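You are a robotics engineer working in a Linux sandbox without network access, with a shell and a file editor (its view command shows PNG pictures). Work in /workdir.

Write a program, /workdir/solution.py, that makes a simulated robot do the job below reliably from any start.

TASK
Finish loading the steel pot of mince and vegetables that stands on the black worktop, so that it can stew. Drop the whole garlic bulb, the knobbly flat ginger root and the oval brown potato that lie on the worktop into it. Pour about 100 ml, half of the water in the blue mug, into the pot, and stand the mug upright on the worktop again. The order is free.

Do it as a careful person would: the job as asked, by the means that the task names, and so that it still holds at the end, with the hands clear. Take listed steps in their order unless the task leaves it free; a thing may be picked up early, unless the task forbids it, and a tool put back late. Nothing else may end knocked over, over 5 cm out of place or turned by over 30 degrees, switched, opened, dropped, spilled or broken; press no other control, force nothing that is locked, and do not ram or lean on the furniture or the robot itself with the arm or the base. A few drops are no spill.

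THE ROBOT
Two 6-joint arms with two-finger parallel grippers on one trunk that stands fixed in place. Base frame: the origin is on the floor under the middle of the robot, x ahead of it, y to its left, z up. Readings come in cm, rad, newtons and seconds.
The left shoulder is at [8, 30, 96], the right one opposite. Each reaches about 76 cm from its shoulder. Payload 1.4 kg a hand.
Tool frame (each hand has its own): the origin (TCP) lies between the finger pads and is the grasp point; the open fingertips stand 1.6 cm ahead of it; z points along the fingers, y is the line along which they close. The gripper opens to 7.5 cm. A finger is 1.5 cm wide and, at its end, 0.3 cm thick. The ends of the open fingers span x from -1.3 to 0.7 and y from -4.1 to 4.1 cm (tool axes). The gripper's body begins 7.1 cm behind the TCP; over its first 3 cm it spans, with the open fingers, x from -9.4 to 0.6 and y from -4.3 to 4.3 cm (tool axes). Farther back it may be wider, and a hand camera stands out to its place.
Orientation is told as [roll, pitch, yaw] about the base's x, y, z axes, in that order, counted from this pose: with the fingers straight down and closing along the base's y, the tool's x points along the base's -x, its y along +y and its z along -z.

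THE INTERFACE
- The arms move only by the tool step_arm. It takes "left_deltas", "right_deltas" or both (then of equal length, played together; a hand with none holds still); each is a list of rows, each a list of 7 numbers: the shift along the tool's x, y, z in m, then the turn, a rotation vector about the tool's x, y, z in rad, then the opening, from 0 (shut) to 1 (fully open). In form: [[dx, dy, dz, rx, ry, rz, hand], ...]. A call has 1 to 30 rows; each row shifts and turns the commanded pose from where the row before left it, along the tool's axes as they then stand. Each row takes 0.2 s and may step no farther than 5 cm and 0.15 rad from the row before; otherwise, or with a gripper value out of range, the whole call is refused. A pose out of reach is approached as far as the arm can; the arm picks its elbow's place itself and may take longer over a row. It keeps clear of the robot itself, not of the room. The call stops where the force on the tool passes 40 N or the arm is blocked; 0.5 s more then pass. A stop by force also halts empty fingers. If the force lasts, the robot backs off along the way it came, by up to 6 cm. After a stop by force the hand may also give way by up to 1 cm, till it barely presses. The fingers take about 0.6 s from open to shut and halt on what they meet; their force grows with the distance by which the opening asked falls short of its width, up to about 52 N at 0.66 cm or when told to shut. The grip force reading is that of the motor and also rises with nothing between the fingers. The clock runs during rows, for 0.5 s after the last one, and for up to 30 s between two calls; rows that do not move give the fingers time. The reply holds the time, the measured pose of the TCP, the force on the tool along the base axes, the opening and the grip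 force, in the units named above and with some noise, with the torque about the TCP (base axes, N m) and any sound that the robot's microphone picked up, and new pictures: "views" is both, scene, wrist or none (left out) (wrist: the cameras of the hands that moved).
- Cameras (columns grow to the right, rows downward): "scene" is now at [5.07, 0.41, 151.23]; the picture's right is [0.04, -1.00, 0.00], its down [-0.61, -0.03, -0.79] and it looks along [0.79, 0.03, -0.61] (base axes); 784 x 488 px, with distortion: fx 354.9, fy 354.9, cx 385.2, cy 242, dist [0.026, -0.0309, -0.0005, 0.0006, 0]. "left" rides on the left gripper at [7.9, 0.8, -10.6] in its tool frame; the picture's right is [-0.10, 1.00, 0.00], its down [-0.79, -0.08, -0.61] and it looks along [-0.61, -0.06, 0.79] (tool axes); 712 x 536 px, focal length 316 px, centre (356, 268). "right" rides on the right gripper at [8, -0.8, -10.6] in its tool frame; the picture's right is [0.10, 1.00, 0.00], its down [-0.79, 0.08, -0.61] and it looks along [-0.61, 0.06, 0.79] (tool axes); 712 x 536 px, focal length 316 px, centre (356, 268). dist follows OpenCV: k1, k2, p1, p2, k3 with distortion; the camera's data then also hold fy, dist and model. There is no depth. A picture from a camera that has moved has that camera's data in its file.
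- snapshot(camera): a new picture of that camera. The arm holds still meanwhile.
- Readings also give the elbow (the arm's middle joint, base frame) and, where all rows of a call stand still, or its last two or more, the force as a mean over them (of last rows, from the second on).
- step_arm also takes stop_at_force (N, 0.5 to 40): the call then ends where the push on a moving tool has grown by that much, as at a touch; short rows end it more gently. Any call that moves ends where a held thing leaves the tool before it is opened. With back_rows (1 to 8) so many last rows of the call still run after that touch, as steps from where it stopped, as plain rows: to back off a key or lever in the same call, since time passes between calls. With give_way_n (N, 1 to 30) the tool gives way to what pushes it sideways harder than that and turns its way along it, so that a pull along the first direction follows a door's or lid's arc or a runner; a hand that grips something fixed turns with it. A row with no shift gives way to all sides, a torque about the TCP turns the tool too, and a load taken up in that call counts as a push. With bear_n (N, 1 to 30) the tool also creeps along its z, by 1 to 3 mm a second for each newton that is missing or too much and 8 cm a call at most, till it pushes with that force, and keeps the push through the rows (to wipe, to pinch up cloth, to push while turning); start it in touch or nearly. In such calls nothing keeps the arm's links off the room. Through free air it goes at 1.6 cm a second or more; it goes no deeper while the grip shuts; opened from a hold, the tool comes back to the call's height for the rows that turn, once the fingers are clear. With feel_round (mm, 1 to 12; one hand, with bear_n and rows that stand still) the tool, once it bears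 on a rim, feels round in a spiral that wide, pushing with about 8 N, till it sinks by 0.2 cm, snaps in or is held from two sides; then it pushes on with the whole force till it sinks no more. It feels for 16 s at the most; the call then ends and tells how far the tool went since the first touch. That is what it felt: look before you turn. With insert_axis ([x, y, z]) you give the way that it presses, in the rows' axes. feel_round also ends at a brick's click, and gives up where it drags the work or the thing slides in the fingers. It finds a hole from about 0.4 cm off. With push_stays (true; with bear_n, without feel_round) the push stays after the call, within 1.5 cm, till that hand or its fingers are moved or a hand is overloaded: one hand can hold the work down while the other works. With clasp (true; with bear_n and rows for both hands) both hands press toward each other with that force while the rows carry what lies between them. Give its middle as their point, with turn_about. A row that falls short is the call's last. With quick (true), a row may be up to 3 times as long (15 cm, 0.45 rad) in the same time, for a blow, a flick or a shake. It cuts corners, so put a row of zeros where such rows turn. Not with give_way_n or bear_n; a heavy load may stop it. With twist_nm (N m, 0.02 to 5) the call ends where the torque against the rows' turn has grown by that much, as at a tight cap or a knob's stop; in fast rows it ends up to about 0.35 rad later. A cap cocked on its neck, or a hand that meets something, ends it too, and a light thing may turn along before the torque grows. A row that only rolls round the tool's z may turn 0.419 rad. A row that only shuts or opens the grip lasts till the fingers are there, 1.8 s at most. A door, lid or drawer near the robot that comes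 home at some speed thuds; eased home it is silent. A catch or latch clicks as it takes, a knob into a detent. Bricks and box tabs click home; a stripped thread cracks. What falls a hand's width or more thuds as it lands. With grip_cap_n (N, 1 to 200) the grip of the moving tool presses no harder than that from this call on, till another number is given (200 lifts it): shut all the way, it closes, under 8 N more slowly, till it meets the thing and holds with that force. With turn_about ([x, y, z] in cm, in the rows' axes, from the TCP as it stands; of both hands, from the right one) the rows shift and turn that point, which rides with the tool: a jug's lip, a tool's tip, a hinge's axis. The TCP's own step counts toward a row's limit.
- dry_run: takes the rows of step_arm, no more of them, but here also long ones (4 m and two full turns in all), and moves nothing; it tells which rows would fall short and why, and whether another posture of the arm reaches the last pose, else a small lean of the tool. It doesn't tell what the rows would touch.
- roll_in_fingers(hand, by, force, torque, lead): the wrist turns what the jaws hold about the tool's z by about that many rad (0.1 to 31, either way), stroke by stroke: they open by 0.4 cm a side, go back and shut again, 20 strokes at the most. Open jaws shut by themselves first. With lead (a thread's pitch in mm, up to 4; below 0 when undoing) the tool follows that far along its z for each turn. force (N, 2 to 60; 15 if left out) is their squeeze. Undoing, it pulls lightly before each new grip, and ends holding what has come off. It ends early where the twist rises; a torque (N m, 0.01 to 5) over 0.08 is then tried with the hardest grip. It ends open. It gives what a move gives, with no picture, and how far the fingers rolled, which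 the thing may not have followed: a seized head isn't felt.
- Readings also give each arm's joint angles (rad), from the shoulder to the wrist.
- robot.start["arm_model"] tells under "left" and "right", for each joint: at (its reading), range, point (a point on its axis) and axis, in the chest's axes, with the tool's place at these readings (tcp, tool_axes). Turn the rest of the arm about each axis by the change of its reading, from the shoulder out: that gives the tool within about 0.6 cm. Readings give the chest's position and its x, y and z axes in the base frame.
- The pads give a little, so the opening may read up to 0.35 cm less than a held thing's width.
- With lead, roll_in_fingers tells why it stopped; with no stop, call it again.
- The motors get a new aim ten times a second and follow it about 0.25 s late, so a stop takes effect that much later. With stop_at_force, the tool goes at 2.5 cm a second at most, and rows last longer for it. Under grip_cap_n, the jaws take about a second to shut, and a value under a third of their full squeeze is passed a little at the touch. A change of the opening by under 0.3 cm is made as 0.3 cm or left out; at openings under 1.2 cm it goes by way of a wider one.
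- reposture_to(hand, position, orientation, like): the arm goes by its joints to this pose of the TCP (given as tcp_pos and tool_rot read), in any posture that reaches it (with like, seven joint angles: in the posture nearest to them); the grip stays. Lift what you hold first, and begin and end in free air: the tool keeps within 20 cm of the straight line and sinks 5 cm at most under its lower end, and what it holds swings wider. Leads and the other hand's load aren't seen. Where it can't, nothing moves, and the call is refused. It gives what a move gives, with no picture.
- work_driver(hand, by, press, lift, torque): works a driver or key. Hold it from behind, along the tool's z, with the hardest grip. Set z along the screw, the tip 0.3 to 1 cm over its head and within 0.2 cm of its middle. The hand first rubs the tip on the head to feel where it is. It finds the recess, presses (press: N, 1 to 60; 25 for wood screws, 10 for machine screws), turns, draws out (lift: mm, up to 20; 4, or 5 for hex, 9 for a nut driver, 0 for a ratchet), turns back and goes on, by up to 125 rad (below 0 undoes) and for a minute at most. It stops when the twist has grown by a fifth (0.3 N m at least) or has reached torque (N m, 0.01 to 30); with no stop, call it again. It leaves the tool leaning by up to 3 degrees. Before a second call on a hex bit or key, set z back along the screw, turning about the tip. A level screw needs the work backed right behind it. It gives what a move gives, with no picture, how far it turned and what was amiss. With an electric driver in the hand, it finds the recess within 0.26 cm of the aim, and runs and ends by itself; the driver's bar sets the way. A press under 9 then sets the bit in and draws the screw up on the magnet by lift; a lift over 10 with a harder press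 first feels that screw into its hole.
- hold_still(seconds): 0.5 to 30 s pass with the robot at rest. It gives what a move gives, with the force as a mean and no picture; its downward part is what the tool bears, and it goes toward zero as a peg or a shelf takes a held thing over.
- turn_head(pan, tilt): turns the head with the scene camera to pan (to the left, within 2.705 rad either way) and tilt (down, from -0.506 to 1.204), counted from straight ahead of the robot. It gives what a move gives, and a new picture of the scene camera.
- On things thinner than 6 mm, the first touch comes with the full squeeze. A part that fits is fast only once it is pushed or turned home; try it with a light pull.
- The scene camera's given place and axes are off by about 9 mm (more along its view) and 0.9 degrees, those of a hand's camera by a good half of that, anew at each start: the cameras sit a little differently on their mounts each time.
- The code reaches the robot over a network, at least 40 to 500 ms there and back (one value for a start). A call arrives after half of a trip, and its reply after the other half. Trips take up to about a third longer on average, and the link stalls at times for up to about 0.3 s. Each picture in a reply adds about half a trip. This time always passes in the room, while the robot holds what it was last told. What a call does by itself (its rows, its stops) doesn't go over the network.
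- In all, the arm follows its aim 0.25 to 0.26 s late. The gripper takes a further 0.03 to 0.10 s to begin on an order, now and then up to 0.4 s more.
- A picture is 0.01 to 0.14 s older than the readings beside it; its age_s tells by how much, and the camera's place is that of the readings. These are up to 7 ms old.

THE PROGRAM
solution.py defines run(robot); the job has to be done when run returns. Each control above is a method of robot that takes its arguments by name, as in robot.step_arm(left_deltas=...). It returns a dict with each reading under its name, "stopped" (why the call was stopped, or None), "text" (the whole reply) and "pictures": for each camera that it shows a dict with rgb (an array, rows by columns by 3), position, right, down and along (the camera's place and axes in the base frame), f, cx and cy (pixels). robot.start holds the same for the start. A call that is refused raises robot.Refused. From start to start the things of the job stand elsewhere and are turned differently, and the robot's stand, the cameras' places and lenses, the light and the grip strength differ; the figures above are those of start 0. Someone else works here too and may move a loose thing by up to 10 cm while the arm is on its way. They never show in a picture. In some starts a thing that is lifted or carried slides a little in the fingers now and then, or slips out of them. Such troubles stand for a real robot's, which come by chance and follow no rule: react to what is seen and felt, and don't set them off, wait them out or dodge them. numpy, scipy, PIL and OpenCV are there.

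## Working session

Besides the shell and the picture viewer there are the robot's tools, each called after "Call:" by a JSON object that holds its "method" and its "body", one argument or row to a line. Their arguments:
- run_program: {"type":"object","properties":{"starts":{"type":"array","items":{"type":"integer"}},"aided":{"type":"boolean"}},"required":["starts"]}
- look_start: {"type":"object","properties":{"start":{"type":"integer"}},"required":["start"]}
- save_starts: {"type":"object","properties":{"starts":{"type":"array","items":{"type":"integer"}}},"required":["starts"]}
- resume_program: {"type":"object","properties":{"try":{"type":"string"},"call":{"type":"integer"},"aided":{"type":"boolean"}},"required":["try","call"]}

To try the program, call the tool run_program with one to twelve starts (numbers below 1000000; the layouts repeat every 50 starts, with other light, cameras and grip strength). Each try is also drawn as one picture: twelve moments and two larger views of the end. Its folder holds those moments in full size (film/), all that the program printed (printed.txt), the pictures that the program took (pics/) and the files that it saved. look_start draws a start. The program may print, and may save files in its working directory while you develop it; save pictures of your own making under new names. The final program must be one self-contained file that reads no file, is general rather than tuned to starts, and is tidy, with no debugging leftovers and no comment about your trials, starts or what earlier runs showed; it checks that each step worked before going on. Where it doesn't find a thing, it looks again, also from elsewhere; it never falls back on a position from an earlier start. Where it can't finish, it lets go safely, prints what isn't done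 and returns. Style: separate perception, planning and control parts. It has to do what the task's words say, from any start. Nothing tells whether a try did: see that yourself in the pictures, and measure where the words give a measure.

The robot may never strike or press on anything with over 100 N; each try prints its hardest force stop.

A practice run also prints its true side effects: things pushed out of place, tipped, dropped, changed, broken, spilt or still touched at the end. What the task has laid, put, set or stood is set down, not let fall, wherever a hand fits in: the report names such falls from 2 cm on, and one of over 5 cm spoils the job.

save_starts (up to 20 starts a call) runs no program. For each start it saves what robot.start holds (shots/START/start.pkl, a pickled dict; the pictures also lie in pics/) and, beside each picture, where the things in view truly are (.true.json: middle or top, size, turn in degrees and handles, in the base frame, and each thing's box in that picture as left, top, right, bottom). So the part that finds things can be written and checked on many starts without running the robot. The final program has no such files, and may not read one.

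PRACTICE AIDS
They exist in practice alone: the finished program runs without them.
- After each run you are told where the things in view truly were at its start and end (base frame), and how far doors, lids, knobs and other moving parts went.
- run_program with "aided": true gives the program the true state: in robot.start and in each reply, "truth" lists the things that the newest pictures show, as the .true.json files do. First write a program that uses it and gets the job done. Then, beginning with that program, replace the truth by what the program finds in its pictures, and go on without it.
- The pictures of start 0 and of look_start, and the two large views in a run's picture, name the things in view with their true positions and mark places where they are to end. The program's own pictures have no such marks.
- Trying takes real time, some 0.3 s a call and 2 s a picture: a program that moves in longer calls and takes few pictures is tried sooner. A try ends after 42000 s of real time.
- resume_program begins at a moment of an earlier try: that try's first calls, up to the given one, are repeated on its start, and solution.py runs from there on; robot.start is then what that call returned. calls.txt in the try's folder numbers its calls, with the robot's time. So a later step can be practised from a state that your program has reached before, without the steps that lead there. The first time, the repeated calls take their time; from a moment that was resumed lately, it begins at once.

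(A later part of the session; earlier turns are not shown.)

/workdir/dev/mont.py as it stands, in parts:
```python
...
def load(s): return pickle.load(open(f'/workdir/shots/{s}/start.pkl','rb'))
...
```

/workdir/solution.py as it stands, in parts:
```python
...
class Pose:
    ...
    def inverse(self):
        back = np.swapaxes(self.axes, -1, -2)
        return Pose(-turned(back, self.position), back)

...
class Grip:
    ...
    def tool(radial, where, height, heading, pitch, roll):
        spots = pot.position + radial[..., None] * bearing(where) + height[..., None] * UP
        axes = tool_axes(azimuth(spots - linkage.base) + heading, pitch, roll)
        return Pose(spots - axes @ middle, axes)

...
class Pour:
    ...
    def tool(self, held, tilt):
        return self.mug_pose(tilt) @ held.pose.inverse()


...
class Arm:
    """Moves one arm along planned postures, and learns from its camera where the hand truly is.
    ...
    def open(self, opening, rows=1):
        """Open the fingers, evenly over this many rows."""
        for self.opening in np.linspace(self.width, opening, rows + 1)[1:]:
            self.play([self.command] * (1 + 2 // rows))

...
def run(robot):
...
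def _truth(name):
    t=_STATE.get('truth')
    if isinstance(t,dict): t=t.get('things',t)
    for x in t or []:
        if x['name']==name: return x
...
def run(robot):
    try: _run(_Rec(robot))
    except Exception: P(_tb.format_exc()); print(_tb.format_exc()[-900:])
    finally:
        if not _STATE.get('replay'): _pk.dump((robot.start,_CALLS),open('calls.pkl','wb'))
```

```bash
cd /workdir; cat src/60_control.py src/70_job.py
```

```text
# ======================================================================================
# Control
# ======================================================================================

ROW_SECONDS = 0.2


class Mishap(Exception):
    """A step did not work out as it should have."""


class Arm:
    """Moves one arm along planned postures, and learns from its camera where the hand truly is.

    The true joint angles differ from those read by offsets, and the scene as the head saw it is shifted
    against the arm; a Kalman filter tracks both. The soft joints are commanded ahead of the aim by what
    the load, the friction and the last error call for.
    """
    STIFFNESS = np.array([80.0, 80.0, 80.0, 10.0, 10.0, 10.0])
    FRICTION = np.radians([0.1, 0.3, 0.3, 0.3, 0.2, 0.2])

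    def __init__(self, robot, side):
        self.robot, self.side = robot, side
        self.motors, self.linkage = Linkage(side), Linkage(side)
        self.reply = robot.start
        self.command = self.read_pose
        self.opening = FULL_OPENING
        self.mount = self.read_pose.inverse() @ View(robot.start["pictures"][side]).camera
        self.offsets, self.lead, self.way = np.zeros((3, 6))
        self.doubt = np.diag(np.r_[np.radians([1.5, 1.0, 1.0, 2.5, 2.5, 2.5]), 1.0, 1.0, 0.5] ** 2)
        self.load = np.zeros(4)

    def reading(self, name):
        return self.reply[f"{self.side}_{name}"]

    @property
    def read_pose(self):
        axes = Rotation.from_euler("xyz", self.reading("tool_rot")).as_matrix() @ FINGERS_DOWN
        return Pose(np.array(self.reading("tcp_pos"), float), axes)

    @property
    def joints(self):
        return self.motors.joints(self.read_pose) + self.offsets

    @property
    def tool(self):
        return self.linkage.pose(self.joints)

    @property
    def width(self):
        return self.reading("width")

    def sag(self, joints, load):
        """How far a load (x, y, z in the tool frame, and kg) bends each joint."""
        point = self.linkage.pose(joints).carry(load[None, :3])[0]
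        return -self.linkage.jacobian(joints, point)[2] * load[3] * 0.0981 / self.STIFFNESS

    def play(self, poses, **options):
        """Send the tool through these commanded poses, one row for each."""
        rows = []
        for pose in poses:
            step = self.command.inverse() @ pose
            turn = rotation_vector(step.axes)
            count = max(1, math.ceil(length(step.position) / 4.5), math.ceil(length(turn) / 0.14))
            for k in range(count):
                shift = rotation(-turn * k / count) @ step.position / count / 100
                rows.append([float(value) for value in (*shift, *(turn / count), self.opening / FULL_OPENING)])
            self.command = pose
        for first in range(0, len(rows), 30):
            self.reply = self.robot.step_arm(**{f"{self.side}_deltas": rows[first:first + 30]}, **options)
            if self.reply["stopped"]:
                self.lead, self.way = np.zeros((2, 6))
                self.command = self.motors.pose(self.joints - self.offsets - self.sag(self.joints, self.load))
                raise Mishap(f"the {self.side} arm was stopped: {self.reply['stopped']}")

    def follow(self, path, speed=18.0, turn_speed=0.5, load=None, rest=0):
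        """Go along a path of postures, easing in and out; the load changes to the given one on the way."""
        poses = self.linkage.pose(path)
        turns = length(rotation_vector(poses.axes[1:] @ np.swapaxes(poses.axes[:-1], 1, 2)))
        times = np.cumsum(np.r_[0, np.maximum(length(np.diff(poses.position, axis=0)) / speed, turns / turn_speed) + 1e-6])
        load = self.load if load is None else load
        count = max(math.ceil(1.4 * times[-1] / ROW_SECONDS) + 1, 2 if load is self.load else 6)
        previous, commands = path[0], []
        for part in np.arange(1, count + 1) / count:
            eased = part - 0.7 * math.sin(TURN * part) / TURN
            joints = np.array([np.interp(eased * times[-1], times, column) for column in path.T])
            self.way = np.clip(self.way + (joints - previous) / 0.002, -1, 1)
            sag = (1 - eased) * self.sag(joints, self.load) + eased * self.sag(joints, load)
            commands.append(self.motors.pose(joints - self.offsets - sag + self.lead + self.FRICTION * self.way))
            previous = joints
        self.load = load
        self.play(commands + commands[-1:] * rest)

    def settle(self, goal, tolerance=0.2, tries=4):
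        """Work off what is left of the error at a posture. Returns the remaining distance of the TCP."""
        aim = self.linkage.pose(goal)
        for attempt in range(tries + 1):
            miss = length(self.tool.position - aim.position)
            twist = length(rotation_vector(self.tool.axes @ aim.axes.T))
            if (miss < tolerance and twist < 0.06 * tolerance) or attempt == tries:
                return miss
            error = goal - self.joints
            self.lead = np.clip(self.lead + 0.7 * error, -0.1, 0.1)
            self.follow(np.array([goal, goal]))

    def move_straight(self, goal, speed=6.0, **options):
        path = straight_path(self.linkage, self.tool, goal)
        if self.linkage.margin(path[-1]) < -0.15:
            raise Mishap(f"the {self.side} arm cannot reach that far")
        self.follow(path, speed, **options)
        return path[-1]

    def shut(self, squeeze=200.0):
        self.opening = 0.0
        self.play([self.command] * 5, grip_cap_n=squeeze)

    def open(self, opening, rows=1):
        """Open the fingers, evenly over this many rows."""
        for self.opening in np.linspace(self.width, opening, rows + 1)[1:]:
            self.play([self.command] * (1 + 2 // rows))

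    def wait(self, seconds):
        self.play([self.command] * max(1, round(seconds / ROW_SECONDS)))

    def picture(self):
        self.play([self.command], views="wrist")
        return View(self.reply["pictures"][self.side])

    def calibrate_camera(self):
        """With the open hand before the tiled wall: find the camera's mount and the hand's true bearing."""
        view = self.picture()
        mount = camera_mount(view, self.read_pose)
        if mount is not None:
            self.mount = mount
        self.level(view)
        return mount is not None

    def look(self):
        return self.level(self.picture())

    def level(self, view):
        """Correct the hand's orientation by the room's straight edges in its view, and place the view."""
        view.camera = self.tool @ self.mount
        hide_hand(view, self.tool, self.width)
        slopes = np.c_[self.linkage.jacobian(self.joints, self.tool.position)[3:], np.zeros((3, 3))]
        self.doubt[:6, :6] += np.eye(6) * 0.005 ** 2
        doubt = math.sqrt(np.trace(slopes @ self.doubt @ slopes.T) / 3)
        correction, noise = room_correction(view, doubt)
        self.learn(slopes, correction, noise + np.eye(3) * 0.004 ** 2)
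        view.camera = self.tool @ self.mount
        return view

    def locate(self, view, thing):
        """Find a standing thing in this arm's view and use it as a landmark. Returns it as seen."""
        slopes = np.c_[self.linkage.jacobian(self.joints, thing.position)[:3], np.eye(3)]
        self.doubt[6:, 6:] += np.eye(3) * 0.25 ** 2
        seen = find_again(view, thing, 3.2)
        if seen is None:
            raise Mishap(f"the {thing.shape.name} is not where it was")
        error, noise = thing.position - seen.position, np.diag([0.45, 0.45, 0.05]) ** 2
        if error @ np.linalg.solve(slopes @ self.doubt @ slopes.T + noise, error) > 16:
            self.doubt[6:, 6:] += np.eye(3) * 0.7 ** 2
            raise Mishap(f"the {thing.shape.name} is {length(error):.1f} cm from where it was")
        in_view = view.camera.inverse() @ seen.pose
        self.learn(slopes, error, noise)
        view.camera = self.tool @ self.mount
        pose = view.camera @ in_view
        return standing(thing.shape, pose.position, azimuth(pose.axes[:, 0]))

    def learn(self, slopes, error, noise):
        gain = self.doubt @ slopes.T @ np.linalg.inv(slopes @ self.doubt @ slopes.T + noise)
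        change = gain @ error
        self.offsets = self.offsets + change[:6]
        self.linkage.base = self.linkage.base + change[6:]
        self.doubt = self.doubt - gain @ slopes @ self.doubt


class Head:
    """Takes levelled pictures with the scene camera."""

    def __init__(self, robot):
        self.robot = robot

    def look(self, pan, tilt):
        view = View(self.robot.turn_head(pan=pan, tilt=tilt)["pictures"]["scene"])
        view.camera = Pose(view.eye, rotation(room_correction(view, 0.018)[0]) @ view.camera.axes)
        return view


# ======================================================================================
# The job
# ======================================================================================

PORTION = 100.0
PORTION_TOLERANCE = 14.0
FOOD_SQUEEZE = 30.0
TILT_RESERVE = math.radians(7)
HEAD_VIEWS = [(-0.05, 0.85), (-0.45, 0.8), (0.35, 0.8), (-0.1, 0.65), (-0.1, 1.05)]
NO_LOAD = np.zeros(4)


class Job:
    def __init__(self, robot):
        self.head = Head(robot)
        self.arms = [Arm(robot, "right"), Arm(robot, "left")]
        self.things = {}
        self.in_pot = {}
        self.first_water = None
        self.poured = 0.0

    # ---- the scene ----

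    @property
    def pot(self):
        return self.things[POT.name]

    def obstacles(self, without=None):
        return [thing for name, thing in {**self.things, **self.in_pot}.items() if name != without]

    def survey(self, wanted):
        """Find everything anew with the head, from further angles while the pot or the wanted thing is missing."""
        self.things = {}
        for pan, tilt in HEAD_VIEWS:
            view = self.head.look(pan, tilt)
            for shape, find in ((POT, find_pot), (MUG, find_mug), (BOTTLE, find_bottle)):
                self.note(self.things.get(shape.name) or find(view))
            if POT.name in self.things:
                for food in FOODS:
                    if food.name not in self.things:
                        self.note(find_food(view, food, self.pot, list(self.things.values())))
                if wanted is None or wanted.name in self.things:
                    break
        if POT.name not in self.things:
            raise Mishap("the pot is not to be seen")
        self.in_pot = {name: thing for name, thing in self.in_pot.items() if name not in self.things}

    def note(self, thing):
        if thing is not None:
            self.things[thing.shape.name] = thing

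    # ---- moves ----

    @staticmethod
    def rest_posture(arm):
        sign = arm.linkage.sign
        return arm.motors.joints(Pose(np.array([27.0, 42.0 * sign, 111.0]), tool_axes(0.5 * sign, 0.6)))

    def wake(self, arm):
        """Raise the hand from where it starts, calibrate its camera against the tiles and rest it."""
        x, y, z = arm.tool.position
        raised = Pose(np.array([x - 3.0, y, max(z, 101.0)]), tool_axes(0.0, 0.2))
        arm.follow(straight_path(arm.linkage, arm.tool, raised))
        arm.follow(chain(arm.joints, self.rest_posture(arm), 12))
        for heading, pitch in ((0.0, 1.3), (0.25, 1.15), (-0.25, 1.15)):
            facing_wall = Pose(np.array([36.0, 33.0 * arm.linkage.sign, 119.0]), tool_axes(heading, pitch))
            arm.follow(chain(arm.joints, arm.linkage.joints(facing_wall), 12), rest=1)
            if arm.calibrate_camera():
                break
        arm.follow(chain(arm.joints, self.rest_posture(arm), 12))

    def travel(self, arm, goal, held=None, without=None):
        route = plan_route(arm.linkage, arm.joints, goal, riders_with(max(arm.opening, arm.width), held),
                           self.obstacles(without))
        if route is None:
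            raise Mishap(f"there is no free way for the {arm.side} arm")
        arm.follow(route, rest=1)

    def withdraw(self, arm):
        """Bring the empty hand to its rest; where it is hemmed in, first back along its fingers and up."""
        for _ in range(4):
            try:
                self.travel(arm, self.rest_posture(arm))
                return
            except Mishap:
                back = arm.linkage.joints(arm.tool.shifted(2.0 * UP - 3.0 * arm.tool.z))
                arm.follow(chain(arm.joints, np.clip(back, arm.linkage.LOWEST, arm.linkage.HIGHEST), 6), 6.0)
        arm.follow(chain(arm.joints, self.rest_posture(arm), 12), 8.0)

    def grips(self, arm, thing):
        plan = mug_grips if thing.shape is MUG else food_grips
        return plan(arm.linkage, thing, self.obstacles(thing.shape.name))

    def reach_for(self, arm, thing, grip, stops):
        """Bring the open fingers round a thing, looking and correcting at each stop on the way in."""
        arm.opening = grip.opening
        self.travel(arm, arm.linkage.joints(grip.backed_off(stops[0])))
        for back in (*stops[1:], 0.0):
            thing = arm.locate(arm.look(), thing)
            self.note(thing)
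            grips = self.grips(arm, thing)
            changes = [length(rotation_vector(other.pose.axes @ grip.pose.axes.T)) for other in grips]
            if not grips or min(changes) > 0.5:
                raise Mishap(f"the {thing.shape.name} cannot be taken as planned")
            grip = grips[np.argmin([other.cost + 15 * change for other, change in zip(grips, changes)])]
            miss = arm.settle(arm.move_straight(grip.backed_off(back)), 0.2 if back == 0 else 0.3)
        if miss > 0.8:
            arm.move_straight(grip.backed_off(stops[0]))
            raise Mishap(f"the fingers did not get round the {thing.shape.name}")
        return thing, grip

    # ---- the foods ----

    def choose_food_grip(self, food):
        choices = []
        for arm in self.arms:
            for grip in self.grips(arm, food)[:1]:
                held = Thing(food.shape, grip.pose.inverse() @ food.pose)
                _, cost = plan_release(arm.linkage, held, grip.opening, self.pot, self.obstacles(food.shape.name))
                choices.append((grip.cost + 0.3 * cost, arm, grip))
        if not choices:
            raise Mishap(f"neither hand can take the {food.shape.name}")
        return min(choices, key=lambda choice: choice[0])[1:]

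    @staticmethod
    def check_hold(arm, food):
        if arm.width < 0.55 * food.grip_width:
            raise Mishap(f"the {food.name} is not in the fingers")

    def put_in_pot(self, food):
        arm, grip = self.choose_food_grip(food)
        name = food.shape.name
        try:
            food, grip = self.reach_for(arm, food, grip, (7.0, 3.5))
            arm.shut(FOOD_SQUEEZE)
            self.check_hold(arm, food.shape)
            held = Thing(food.shape, arm.tool.inverse() @ food.pose)
            release, _ = plan_release(arm.linkage, held, grip.opening, self.pot, self.obstacles(name))
            if release is None:
                raise Mishap(f"the {name} cannot be brought into the pot")
            arm.move_straight(arm.tool.shifted(1.5 * UP + 1.0 * grip.retreat))
            self.check_hold(arm, food.shape)
            del self.things[name]
            self.travel(arm, release, held)
            arm.settle(release, 0.5, 2)
            self.check_hold(arm, food.shape)
            place = (arm.tool @ held.pose).position
            arm.open(grip.opening)
            self.in_pot[name] = standing(food.shape, level_part(place) + (WORKTOP_Z + POT.filled_to) * UP)
        except Mishap:
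            arm.open(grip.opening)
            raise
        finally:
            self.withdraw(arm)

    def load_food(self, shape):
        """One round of looking and, if need be, acting. Returns whether the food is in the pot."""
        self.survey(None if shape.name in self.in_pot else shape)
        if shape.name in self.things:
            self.put_in_pot(self.things[shape.name])
            return False
        if shape.name not in self.in_pot:
            raise Mishap(f"the {shape.name} is not to be seen")
        return True

    # ---- the water ----

    def measure_water(self, arm):
        """Look into the standing mug; this also shows where its handle is."""
        arm.opening = FULL_OPENING
        for depth_seen in (9.5, 12.0, 8.0):
            mug = self.things[MUG.name]
            posture = plan_water_view(arm.linkage, arm.mount, mug, self.obstacles(), depth_seen)
            if posture is None:
                continue
            self.travel(arm, posture)
            arm.settle(posture, 0.6, 1)
            view = arm.look()
            mug = with_mug_handle(view, arm.locate(view, mug))
            self.note(mug)
            depth = water_depth(view, mug)
            if depth is not None:
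                return water_at_depth(depth)
        raise Mishap("the water in the mug is not to be seen")

    def choose_mug_grip(self, arm, tilts):
        """Of the best pinch at each pitch and for each side of the mug, the one that also pours best."""
        mug, kinds = self.things[MUG.name], {}
        for grip in self.grips(arm, mug):
            side = dot(grip.pose.position - mug.position, grip.pose.axes[:, 1]) > 0
            kinds.setdefault((side, round(float(angle_between(grip.pose.z, -UP)) / 0.1)), grip)
        choices = []
        for grip in list(kinds.values())[:12]:
            held = Thing(MUG, grip.pose.inverse() @ mug.pose)
            pour, cost = plan_pour(arm.linkage, held, self.pot, self.obstacles(MUG.name), *tilts)
            if pour is not None:
                choices.append((grip.cost + 0.6 * cost, grip))
        if not choices:
            raise Mishap("the mug cannot be taken so that it pours into the pot")
        return min(choices, key=lambda choice: choice[0])[1]

    @staticmethod
    def see_held_mug(arm, held):
        """The mug's pose in the hand as the hand's camera shows it now."""
        view = arm.look()
        seen = find_held_mug(view, Thing(MUG, arm.tool @ held.pose))
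        if seen is None:
            raise Mishap("the mug is not in the fingers as it should be")
        return Thing(MUG, arm.tool.inverse() @ seen.pose)

    @staticmethod
    def mug_load(held, water):
        return np.r_[held.pose.carry(3.8 * UP[None])[0], MUG_MASS + water / 1000]

    def carry(self, arm, held, goal, water):
        most_tilt = max(tilt_keeping(water) - TILT_RESERVE, angle_between((arm.tool @ held.pose).z, UP)) + 0.01
        route = plan_carry(arm.linkage, arm.joints, arm.linkage.joints(goal), held, self.obstacles(MUG.name), most_tilt)
        if route is None:
            raise Mishap("there is no free way for the mug")
        arm.follow(route, 9.0, 0.2, rest=2)

    @staticmethod
    def tip(arm, pour, held, tilt, turn_speed, load=None):
        """Turn the mug about its lip to this tilt."""
        tilts = np.linspace(angle_between((arm.tool @ held.pose).z, UP), tilt, 12)
        path = arm.linkage.joints(pour.tool(held, tilts))
        path += np.linspace(1, 0, 12)[:, None] * (arm.joints - path[0])
        arm.follow(path, 4.0, turn_speed, load, rest=2)
        return path[-1]

    def pour_from_hand(self, arm, held, water, keep):
        ready, last = tilt_keeping(water) - TILT_RESERVE, tilt_keeping(keep)
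        pour, _ = plan_pour(arm.linkage, held, self.pot, self.obstacles(MUG.name), ready, last + 0.03)
        if pour is None:
            raise Mishap("the mug cannot be tipped over the pot")
        self.carry(arm, held, pour.tool(held, ready), water)
        held = self.see_held_mug(arm, held)
        arm.settle(self.tip(arm, pour, held, ready, 0.1), 0.5, 2)
        self.tip(arm, pour, held, last - 0.07, 0.07, self.mug_load(held, water_kept(last - 0.07)))
        held = self.see_held_mug(arm, held)
        arm.settle(self.tip(arm, pour, held, last, 0.05, self.mug_load(held, keep)), 0.25, 2)
        arm.wait(3.0)
        held = self.see_held_mug(arm, held)
        self.tip(arm, pour, held, ready, 0.2)
        return held

    def stand_mug(self, arm, held, home, grip, water):
        """Stand the held mug on the worktop, hand its weight over, and draw the fingers out of it."""
        others = self.obstacles(MUG.name)
        self.carry(arm, held, plan_stand(arm.linkage, held, home, self.pot, others).shifted(2.0 * UP), water)
        held = self.see_held_mug(arm, held)
        place = plan_stand(arm.linkage, held, home, self.pot, others)
        arm.settle(arm.move_straight(place.shifted(1.0 * UP), 3.0), 0.3, 3)
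        down = arm.move_straight(place, 1.5)
        arm.follow(chain(down, down, 2), load=NO_LOAD, rest=2)
        stood = arm.tool @ held.pose
        self.note(standing(MUG, level_part(stood.position) + WORKTOP_Z * UP, azimuth(stood.axes[:, 0])))
        arm.open(grip.opening, 4)
        arm.move_straight(arm.tool.shifted(5.0 * grip.retreat), 4.0)

    def pour_once(self, arm, water, keep):
        tilts = tilt_keeping(water) - TILT_RESERVE, tilt_keeping(keep) + 0.03
        home, grip = self.reach_for(arm, self.things[MUG.name], self.choose_mug_grip(arm, tilts), (5.5, 3.3))
        arm.shut()
        held = Thing(MUG, arm.tool.inverse() @ home.pose)
        try:
            if not 0.15 < arm.width < 2.0:
                raise Mishap("the mug's wall is not in the fingers")
            held = self.see_held_mug(arm, held)
        except Mishap:
            arm.open(grip.opening, 4)
            arm.move_straight(grip.backed_off(5.5), 4.0)
            raise
        try:
            lifted = (home.pose @ held.pose.inverse()).shifted(1.2 * UP + 0.8 * grip.retreat)
            arm.settle(arm.move_straight(lifted, 2.0, load=self.mug_load(held, water), rest=2), 0.4, 3)
            held = self.see_held_mug(arm, held)
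            held = self.pour_from_hand(arm, held, water, keep)
        finally:
            self.stand_mug(arm, held, home, grip, water)

    def pour_water(self):
        """One round of measuring and, if need be, pouring. Returns whether enough has been poured."""
        self.survey(MUG)
        if MUG.name not in self.things:
            raise Mishap("the mug is not to be seen standing")
        mug = self.things[MUG.name]
        arm = min(self.arms, key=lambda arm: length(mug.position - arm.linkage.base))
        try:
            water = self.measure_water(arm)
            self.first_water = self.first_water or water
            self.poured = self.first_water - water
            if self.poured > PORTION - PORTION_TOLERANCE:
                return True
            self.pour_once(arm, water, self.first_water - PORTION)
            return False
        finally:
            self.withdraw(arm)

    # ---- all of it ----

    @staticmethod
    def persist(step, rounds):
        for _ in range(rounds):
            try:
                if step():
                    return True
            except Mishap as mishap:
                print(f"Trying again: {mishap}.")
        return False

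    def do(self):
        """Returns what could not be done."""
        for arm in self.arms:
            self.wake(arm)
        undone = [f"the {food.name} is not in the pot" for food in FOODS
                  if not self.persist(lambda: self.load_food(food), 7)]
        if not self.persist(self.pour_water, 7):
            undone.append(f"only about {self.poured:.0f} ml of water are poured")
        return undone


def run(robot):
    job = Job(robot)
    undone = job.do()
    if undone:
        print("Not done: " + "; ".join(undone) + ".")
    else:
        print(f"Done: the three foods are in the pot, and about {job.poured:.0f} ml of water.")
```

```bash
cd /workdir; cat dev/rec.py dev/build.py dev/draw.py; ls runs runs/007_start13 runs/007_start13/pics | head -120; grep -v '  go\|learn' runs/007_start13/dbg.txt
```

```text
# ---- practice harness ----
import pickle as _pk, traceback as _tb
np.set_printoptions(suppress=True,precision=2,linewidth=220)
_DBG=open('dbg.txt','w'); _CALLS=[]; _STATE={}
def P(*a): print(f'[{len(_CALLS)}|{_STATE.get("clock",0):.0f}s]',*a,file=_DBG,flush=True)
def _truth(name):
    t=_STATE.get('truth')
    if isinstance(t,dict): t=t.get('things',t)
    for x in t or []:
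        if x['name']==name: return x
class _Rec:
    def __init__(s,robot): s._r=robot; s.start=robot.start; s.Refused=robot.Refused
    def __getattr__(s,n):
        def f(**k):
            r=getattr(s._r,n)(**k); _CALLS.append((n,k,r)); _STATE['clock']=r.get('clock',_STATE.get('clock',0))
            if r.get('truth'): _STATE['truth']=r['truth']
            if r.get('stopped'): P('STOPPED',r['stopped'])
            for w in ('thud','sound','heard','click','splash'):
                if w in r['text']: P('TEXT',[l for l in r['text'].split('\n') if w in l]); break
            return r
        return f
def _wrap(owner,name,after,before=None):
    raw=owner[name] if isinstance(owner,dict) else owner.__dict__[name]; static=isinstance(raw,staticmethod); f=raw.__func__ if static else raw
    def g(*a,**k):
        b=before(*a,**k) if before else None
        r=f(*a,**k); after(r,b,*a,**k); return r
    if isinstance(owner,dict): owner[name]=g
    else: setattr(owner,name,staticmethod(g) if static else g)
_G=globals(); _d=lambda x:np.degrees(x).round(1)
_wrap(Arm,'follow',lambda r,b,a,path,*x,**k:P('  go',a.side[0],a.tool.position.round(1),'err',a.tool.position-a.linkage.pose(path[-1]).position,'dq',_d(a.joints-path[-1]),'lead',_d(a.lead),'w',a.width))
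_wrap(Arm,'learn',lambda r,b,a,s,e,n:P('  learn',a.side[0],*(('rot',_d(e),'sd',_d(np.sqrt(np.diag(n)))) if not s[:,6:].any() else ('pos',e)),'off',_d(a.offsets),'base',a.linkage.base-a.motors.base))
_wrap(Arm,'shut',lambda r,b,a,*x:P('shut',a.width,a.reading('finger_force')))
_wrap(Arm,'calibrate_camera',lambda r,b,a:P('mount',r,a.mount.position))
_wrap(Job,'survey',lambda r,b,j,w:P('survey',{n[:6]:(*t.position[:2].round(1).tolist(),round(float(_d(azimuth(t.pose.axes[:,0]))))) for n,t in j.things.items()}))
_wrap(Job,'reach_for',lambda r,b,j,a,t,g,s:P('reached',t.shape.name,a.side,'q',_d(a.joints),'cost',round(r[1].cost,2),'pitch',_d(angle_between(r[1].pose.z,-UP))))
_wrap(Job,'see_held_mug',lambda r,b,a,h:P('held: moved',(h.pose.inverse()@r.pose).carry(np.array([9.5*UP]))[0]-9.5*UP,_d(rotation_vector(h.pose.axes.T@r.pose.axes)),'tilt',_d(angle_between((a.tool@r.pose).z,UP)),'centre',(a.tool@r.pose).carry(np.array([[1.9,0,4.75]]))[0],'truth',{k:v for k,v in (_truth('mug') or {}).items() if k in('centre','tilt')}))
_wrap(_G,'water_depth',lambda r,b,v,m:P('water depth',r,None if r is None else round(water_at_depth(r))))
_wrap(Job,'pour_from_hand',lambda r,b,j,a,h,w,k:P('poured',round(w),'->',round(k),'tilt',_d(tilt_keeping(k))))
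_init=Mishap.__init__
def _mi(s,*a): _init(s,*a); P('MISHAP',*a)
Mishap.__init__=_mi
_run=run
def run(robot):
    try: _run(_Rec(robot))
    except Exception: P(_tb.format_exc()); print(_tb.format_exc()[-900:])
    finally:
        if not _STATE.get('replay'): _pk.dump((robot.start,_CALLS),open('calls.pkl','wb'))
import sys,glob
src=''.join(open(f).read() for f in sorted(glob.glob('/workdir/src/[0-9]*.py'))).rstrip()+'\n'
open('/workdir/dev/sol.py','w').write(src)
if len(sys.argv)>1:
    extra=''.join('\n\n'+open(f'/workdir/dev/{a}.py').read() for a in sys.argv[1:] if a!='final')
    open('/workdir/solution.py','w').write(src+extra)
from sol import *
def overlay(v,things,centre=None,S=3,size=(760,440),mask=True):
    im=v.rgb[:,:,::-1].copy()
    if mask: im[v.hidden]=im[v.hidden]*.6+np.array([60,0,0])
    im=im.clip(0,255).astype(np.uint8)
    u=v.centre if centre is None else v.project(np.asarray(centre,float)); o=np.array(size)/2-S*u
    im=cv2.warpAffine(im,np.array([[S,0,o[0]],[0,S,o[1]]]),size,flags=cv2.INTER_CUBIC if S>1 else cv2.INTER_AREA)
    for th in things:
        if th is None: continue
        if th.shape is BOTTLE: P=[rim_outline(v,th,4.4,h)[0] for h in (0,15)]
        else:
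            P=[o_[0][o_[2]] for _,o_ in outlines(v,th)]
            if th.shape.radius: P.append(th.balls[:,:3])
        for p in v.project(np.vstack(P))*S+o: cv2.circle(im,(int(p[0]*4),int(p[1]*4)),4,(0,255,0),-1,cv2.LINE_AA,2)
    return im
def label(im,t): cv2.putText(im,str(t),(5,18),0,.55,(0,0,255),2); return im
def grid(ims,cols,out='/workdir/view/s.png'):
    ims=list(ims)
    while len(ims)%cols: ims.append(np.zeros_like(ims[0]))
    cv2.imwrite(out,np.vstack([np.hstack(ims[i:i+cols]) for i in range(0,len(ims),cols)]))
runs:
002_start0
003_start13
004_start12
004_start2
004_start4
005_start13
006_start13
007_start13

runs/007_start13:
calls.pkl
calls.txt
dbg.txt
film
film.png
pics
printed.txt
solution.py

runs/007_start13/pics:
000_left.json
000_left.png
000_right.json
000_right.png
000_scene.json
000_scene.png
005_right.json
005_right.png
012_left.json
012_left.png
014_scene.json
014_scene.png
017_right.json
017_right.png
019_right.json
019_right.png
029_scene.json
029_scene.png
030_scene.json
030_scene.png
033_left.json
033_left.png
035_left.json
035_left.png
048_scene.json
048_scene.png
049_scene.json
049_scene.png
052_left.json
052_left.png
054_left.json
054_left.png
065_scene.json
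065_scene.png
066_scene.json
066_scene.png
068_right.json
068_right.png
071_right.json
071_right.png
074_right.json
074_right.png
079_right.json
079_right.png
081_right.json
081_right.png
085_right.json
085_right.png
091_right.json
091_right.png
097_right.json
097_right.png
101_right.json
101_right.png
113_scene.json
113_scene.png
116_right.json
116_right.png
119_right.json
119_right.png
121_right.json
121_right.png
125_right.json
125_right.png
128_right.json
128_right.png
131_right.json
131_right.png
136_right.json
136_right.png
140_right.json
140_right.png
152_scene.json
152_scene.png
154_right.json
154_right.png
156_right.json
156_right.png
159_right.json
159_right.png
163_right.json
163_right.png
165_right.json
165_right.png
169_right.json
169_right.png
173_right.json
173_right.png
180_right.json
180_right.png
185_right.json
185_right.png
196_scene.json
196_scene.png
198_right.json
198_right.png
[4|8s] mount True [  8.32  -0.57 -10.93]
[9|20s] mount True [  7.68   1.16 -10.5 ]
[11|25s] survey {'pot': (50.0, 5.1, 90), 'mug': (49.5, -20.2, -108), 'oil bo': (63.2, -26.4, 0), 'potato': (37.4, -19.8, 0), 'ginger': (38.8, -9.9, 0), 'garlic': (36.6, 16.9, 0)}
[16|37s] reached potato right q [ 17.6   7.  104.8  53.5  -4.6 -16.5] cost 0.01 pitch 15.0
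[17|39s] shut 6.36 28.2
[22|53s] survey {'pot': (50.0, 5.1, 90), 'mug': (49.5, -20.2, -108), 'oil bo': (63.2, -26.4, 0), 'ginger': (38.9, -9.9, 0), 'garlic': (36.7, 16.9, 0)}
[23|56s] survey {'pot': (50.0, 5.1, 90), 'mug': (49.5, -20.2, -108), 'oil bo': (63.2, -26.4, 0), 'ginger': (38.8, -9.9, 0), 'garlic': (36.7, 16.9, 0)}
[30|74s] reached ginger root left q [-61.1  42.1  57.6  61.2  29.8  54.6] cost 1.01 pitch 35.0
[31|76s] shut 2.18 27.0
[36|92s] survey {'pot': (50.0, 5.1, 90), 'mug': (49.5, -20.2, -108), 'oil bo': (63.2, -26.4, 0), 'garlic': (36.7, 16.9, 0)}
[37|95s] survey {'pot': (50.0, 5.2, 90), 'mug': (49.5, -20.1, -108), 'oil bo': (63.2, -26.4, 0), 'garlic': (36.7, 17.0, 0)}
[43|113s] reached garlic bulb left q [-19.1  -8.3 128.   22.4 -13.2 -16.2] cost 0.7 pitch 40.0
[44|115s] shut 5.4 29.7
[49|130s] survey {'pot': (50.0, 5.1, 90), 'mug': (49.5, -20.2, -108), 'oil bo': (63.2, -26.4, 0)}
[50|133s] survey {'pot': (50.0, 5.1, 90), 'mug': (49.5, -20.2, -108), 'oil bo': (63.2, -26.4, 0)}
[52|139s] water depth 3.5600000000000023 206
[59|154s] reached mug right q [15.5 19.3 79.  51.7  3.6  6. ] cost 0.03 pitch 30.0
[60|156s] shut 0.59 50.2
[61|157s] held: moved [ 0.17 -0.19 -0.04] [ 1.8 -0.9  0. ] tilt 2.2 centre [ 49.25 -22.27  96.82] truth {'centre': [48.9, -22.4, 96.9], 'tilt': 2}
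[63|161s] held: moved [ 0.   -0.02  0.  ] [-0. -0.  0.] tilt 0.2 centre [ 48.9  -22.01  98.8 ] truth {'centre': [48.5, -21.9, 98.8], 'tilt': 1}
[66|171s] held: moved [-0.04  0.55 -0.67] [ 0.8  0.9 -0. ] tilt 39.1 centre [ 57.14   8.18 108.25] truth {'centre': [56.3, 8.2, 108.4], 'tilt': 38}
[71|184s] held: moved [ 0.06 -0.16  0.29] [ 3.4  0.5 -0. ] tilt 60.1 centre [ 56.85   8.2  109.93] truth {'centre': [56.3, 8.4, 109.8], 'tilt': 56}
[76|193s] MISHAP the mug is not in the fingers as it should be
[79|205s] held: moved [-0.02  0.11 -1.1 ] [-4.4  1.2  0. ] tilt 3.6 centre [ 49.35 -21.92  98.33] truth {'centre': [49.3, -22.0, 98.8], 'tilt': 3}
[90|225s] survey {'pot': (50.0, 5.1, 90), 'mug': (49.0, -20.4, -108), 'oil bo': (63.2, -26.4, 0)}
[93|233s] water depth 5.320000000000004 138
[99|248s] reached mug right q [14.3 17.7 80.9 52.6  7.5 13.7] cost 0.04 pitch 30.0
[100|250s] shut 0.64 49.7
[101|251s] held: moved [ 0.27 -0.2  -0.11] [ 1.3  0.1 -0. ] tilt 1.4 centre [ 48.77 -22.55  96.66] truth {'centre': [48.3, -22.4, 96.8], 'tilt': 1}
[103|255s] held: moved [-0.01 -0.02  0.01] [ 0.1 -0.  -0. ] tilt 0.0 centre [ 48.62 -22.47  98.78] truth {'centre': [48.2, -22.3, 98.8], 'tilt': 1}
[106|266s] held: moved [-0.11  0.8  -0.31] [ 1.2 -0.   0. ] tilt 49.9 centre [ 57.28   6.67 109.49] truth {'centre': [56.1, 7.1, 109.3], 'tilt': 49}
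[110|274s] MISHAP the mug is not in the fingers as it should be
[113|286s] held: moved [ 0.05  0.01 -0.41] [ 1.1  1.4 -0. ] tilt 2.9 centre [ 48.94 -22.09  98.9 ] truth {'centre': [48.7, -22.2, 99.1], 'tilt': 3}
[124|306s] survey {'pot': (49.9, 5.1, 90), 'mug': (48.9, -20.6, -111), 'oil bo': (63.2, -26.4, 0)}
[126|313s] water depth 5.240000000000004 141
[132|328s] reached mug right q [15.  18.1 80.6 51.7  3.7  6.2] cost 0.03 pitch 30.0
[133|330s] shut 0.62 49.7
[134|331s] held: moved [ 0.19 -0.2  -0.03] [ 1.8 -0.6 -0. ] tilt 2.3 centre [ 48.58 -22.59  96.89] truth {'centre': [48.3, -22.7, 96.8], 'tilt': 2}
[136|335s] held: moved [ 0.01  0.01 -0.01] [-0.2  0.1  0. ] tilt 0.6 centre [ 48.24 -22.37  98.51] truth {'centre': [48.0, -22.3, 98.7], 'tilt': 1}
[139|346s] held: moved [-0.1   0.78 -0.27] [ 1.2 -0.5  0. ] tilt 49.9 centre [ 57.51   7.15 109.65] truth {'centre': [56.6, 7.4, 109.6], 'tilt': 49}
[143|354s] held: moved [-0.99  1.83 -1.41] [-7.4 -1.7  0. ] tilt 51.7 centre [ 58.59   8.13 110.52] truth {'centre': [56.0, 7.5, 109.9], 'tilt': 57}
[149|369s] held: moved [-0.9   1.21 -1.44] [-12.6  -9.    0. ] tilt 48.4 centre [ 57.71   7.75 111.03] truth {'centre': [54.5, 6.9, 110.2], 'tilt': 69}
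[150|371s] poured 141 -> 106 tilt 62.5
[153|382s] held: moved [-0.3  -0.59 -0.45] [-0.8 -1.8 -0. ] tilt 1.4 centre [ 48.24 -22.    99.03] truth {'centre': [45.7, -23.1, 101.0], 'tilt': 22}
[164|402s] survey {'pot': (50.0, 5.1, -90), 'mug': (46.4, -20.6, -99), 'oil bo': (63.2, -26.4, 0)}
[166|408s] water depth 7.480000000000006 55
```

```bash
cd /workdir; python3 -c "
import cv2,numpy as np
ims=[cv2.resize(cv2.imread(f'runs/007_start13/pics/{n:03d}_right.png'),(534,402)) for n in (81,85,91,97,136,169,173,180,185)]
cv2.imwrite('view/s.png',np.vstack([np.hstack(ims[i:i+3]) for i in (0,3,6)]))"
```

```text
(no output)
```

View /workdir/view/s.png

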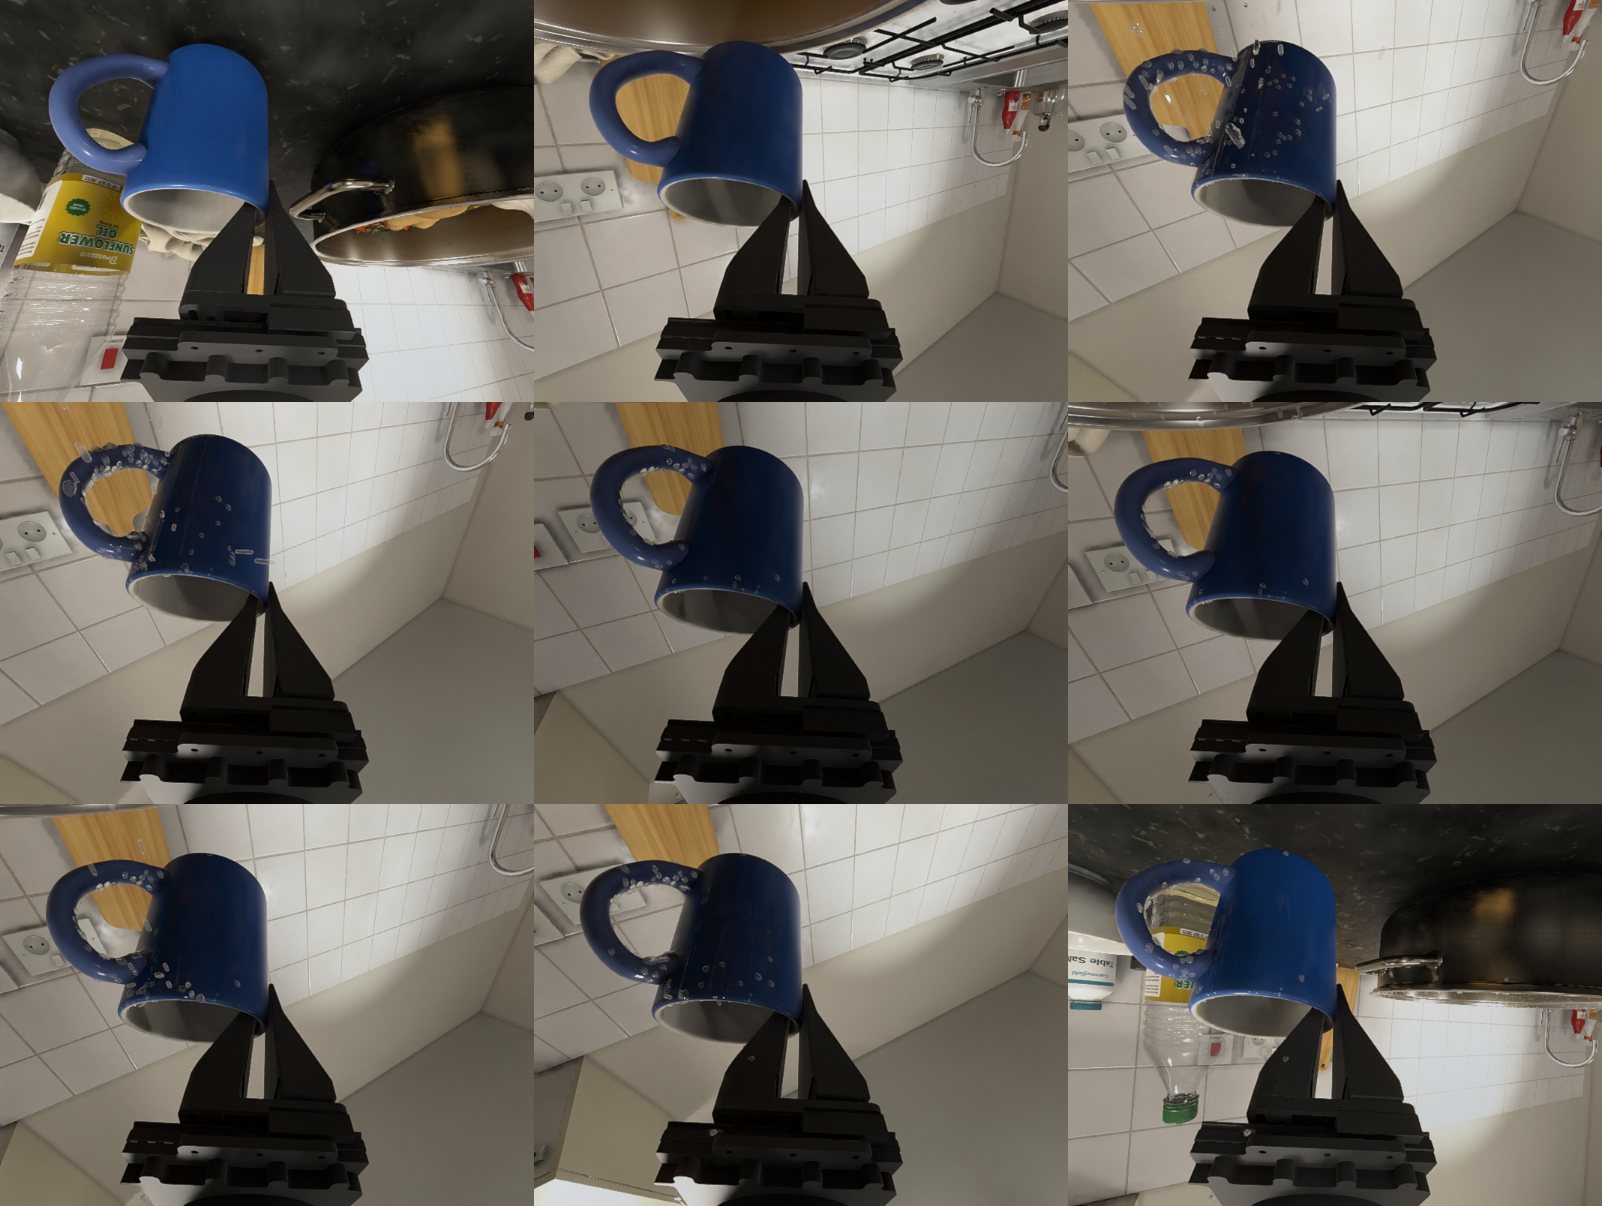

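```bash
cd /workdir; cat > dev/replay.py <<'E'
"""replay(run_dir, hooks): run that try's own solution.py against its recorded replies."""
import pickle,os,types,sys,numpy as np
def replay(folder,patch=None):
    folder=os.path.abspath(folder); start,calls=pickle.load(open(folder+'/calls.pkl','rb'))
    os.makedirs('/tmp/rp',exist_ok=True); old=os.getcwd(); os.chdir('/tmp/rp')
    m=types.ModuleType('old'); sys.modules['old']=m
    exec(compile(open(folder+'/solution.py').read(),'old','exec'),m.__dict__)
    m._STATE['replay']=True
    class R:
        class Refused(Exception): pass
        def __init__(s): s.start=start; s.i=0
        def __getattr__(s,n):
            def f(**k):
                c=calls[s.i]; s.i+=1
                assert c[0]==n,(s.i,c[0],n)
                return c[2]
            return f
    r=R()
    if patch: patch(m,r)
    m.run(r); os.chdir(old); return m
E
cat > dev/grab_held.py <<'E'
import sys,pickle; sys.path.insert(0,'/workdir/dev')
from replay import replay
out=[]
def patch(m,r):
    f=m.find_held_mug
    look=m.Arm.look; S={}
    def lk(a): S['a']=a; return look(a)
    m.Arm.look=lk
    def g(view,mug):
        a=S['a']; h=a.tool.inverse()@mug.pose
        out.append(dict(i=r.i,pic=a.reply['pictures'][a.side],mount=(a.mount.position,a.mount.axes),tool=(a.tool.position,a.tool.axes),held=(h.position,h.axes),width=a.width,truth=m._truth('mug')))
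        return f(view,mug)
    m.find_held_mug=g
replay(sys.argv[1],patch); pickle.dump(out,open('/workdir/dev/held7.pkl','wb')); print(len(out),[o['i'] for o in out]); print(out[0]['truth'])
E
time python3 dev/grab_held.py runs/007_start13
```

```text
Trying again: the mug is not in the fingers as it should be.
Trying again: the mug is not in the fingers as it should be.
Done: the three foods are in the pot, and about 151 ml of water.
17 [61, 63, 66, 71, 76, 79, 101, 103, 106, 110, 113, 134, 136, 139, 143, 149, 153]
{'name': 'mug', 'centre': [48.9, -22.4, 96.9], 'size': [11.6, 7.8, 9.5], 'yaw': -110.0, 'tilt': 2, 'foot_top_z': [91.9, 101.8], 'handles': [[47.1, -27.4, 97.8]]}
real	1m10.873s
user	1m5.462s
sys	0m5.244s
```

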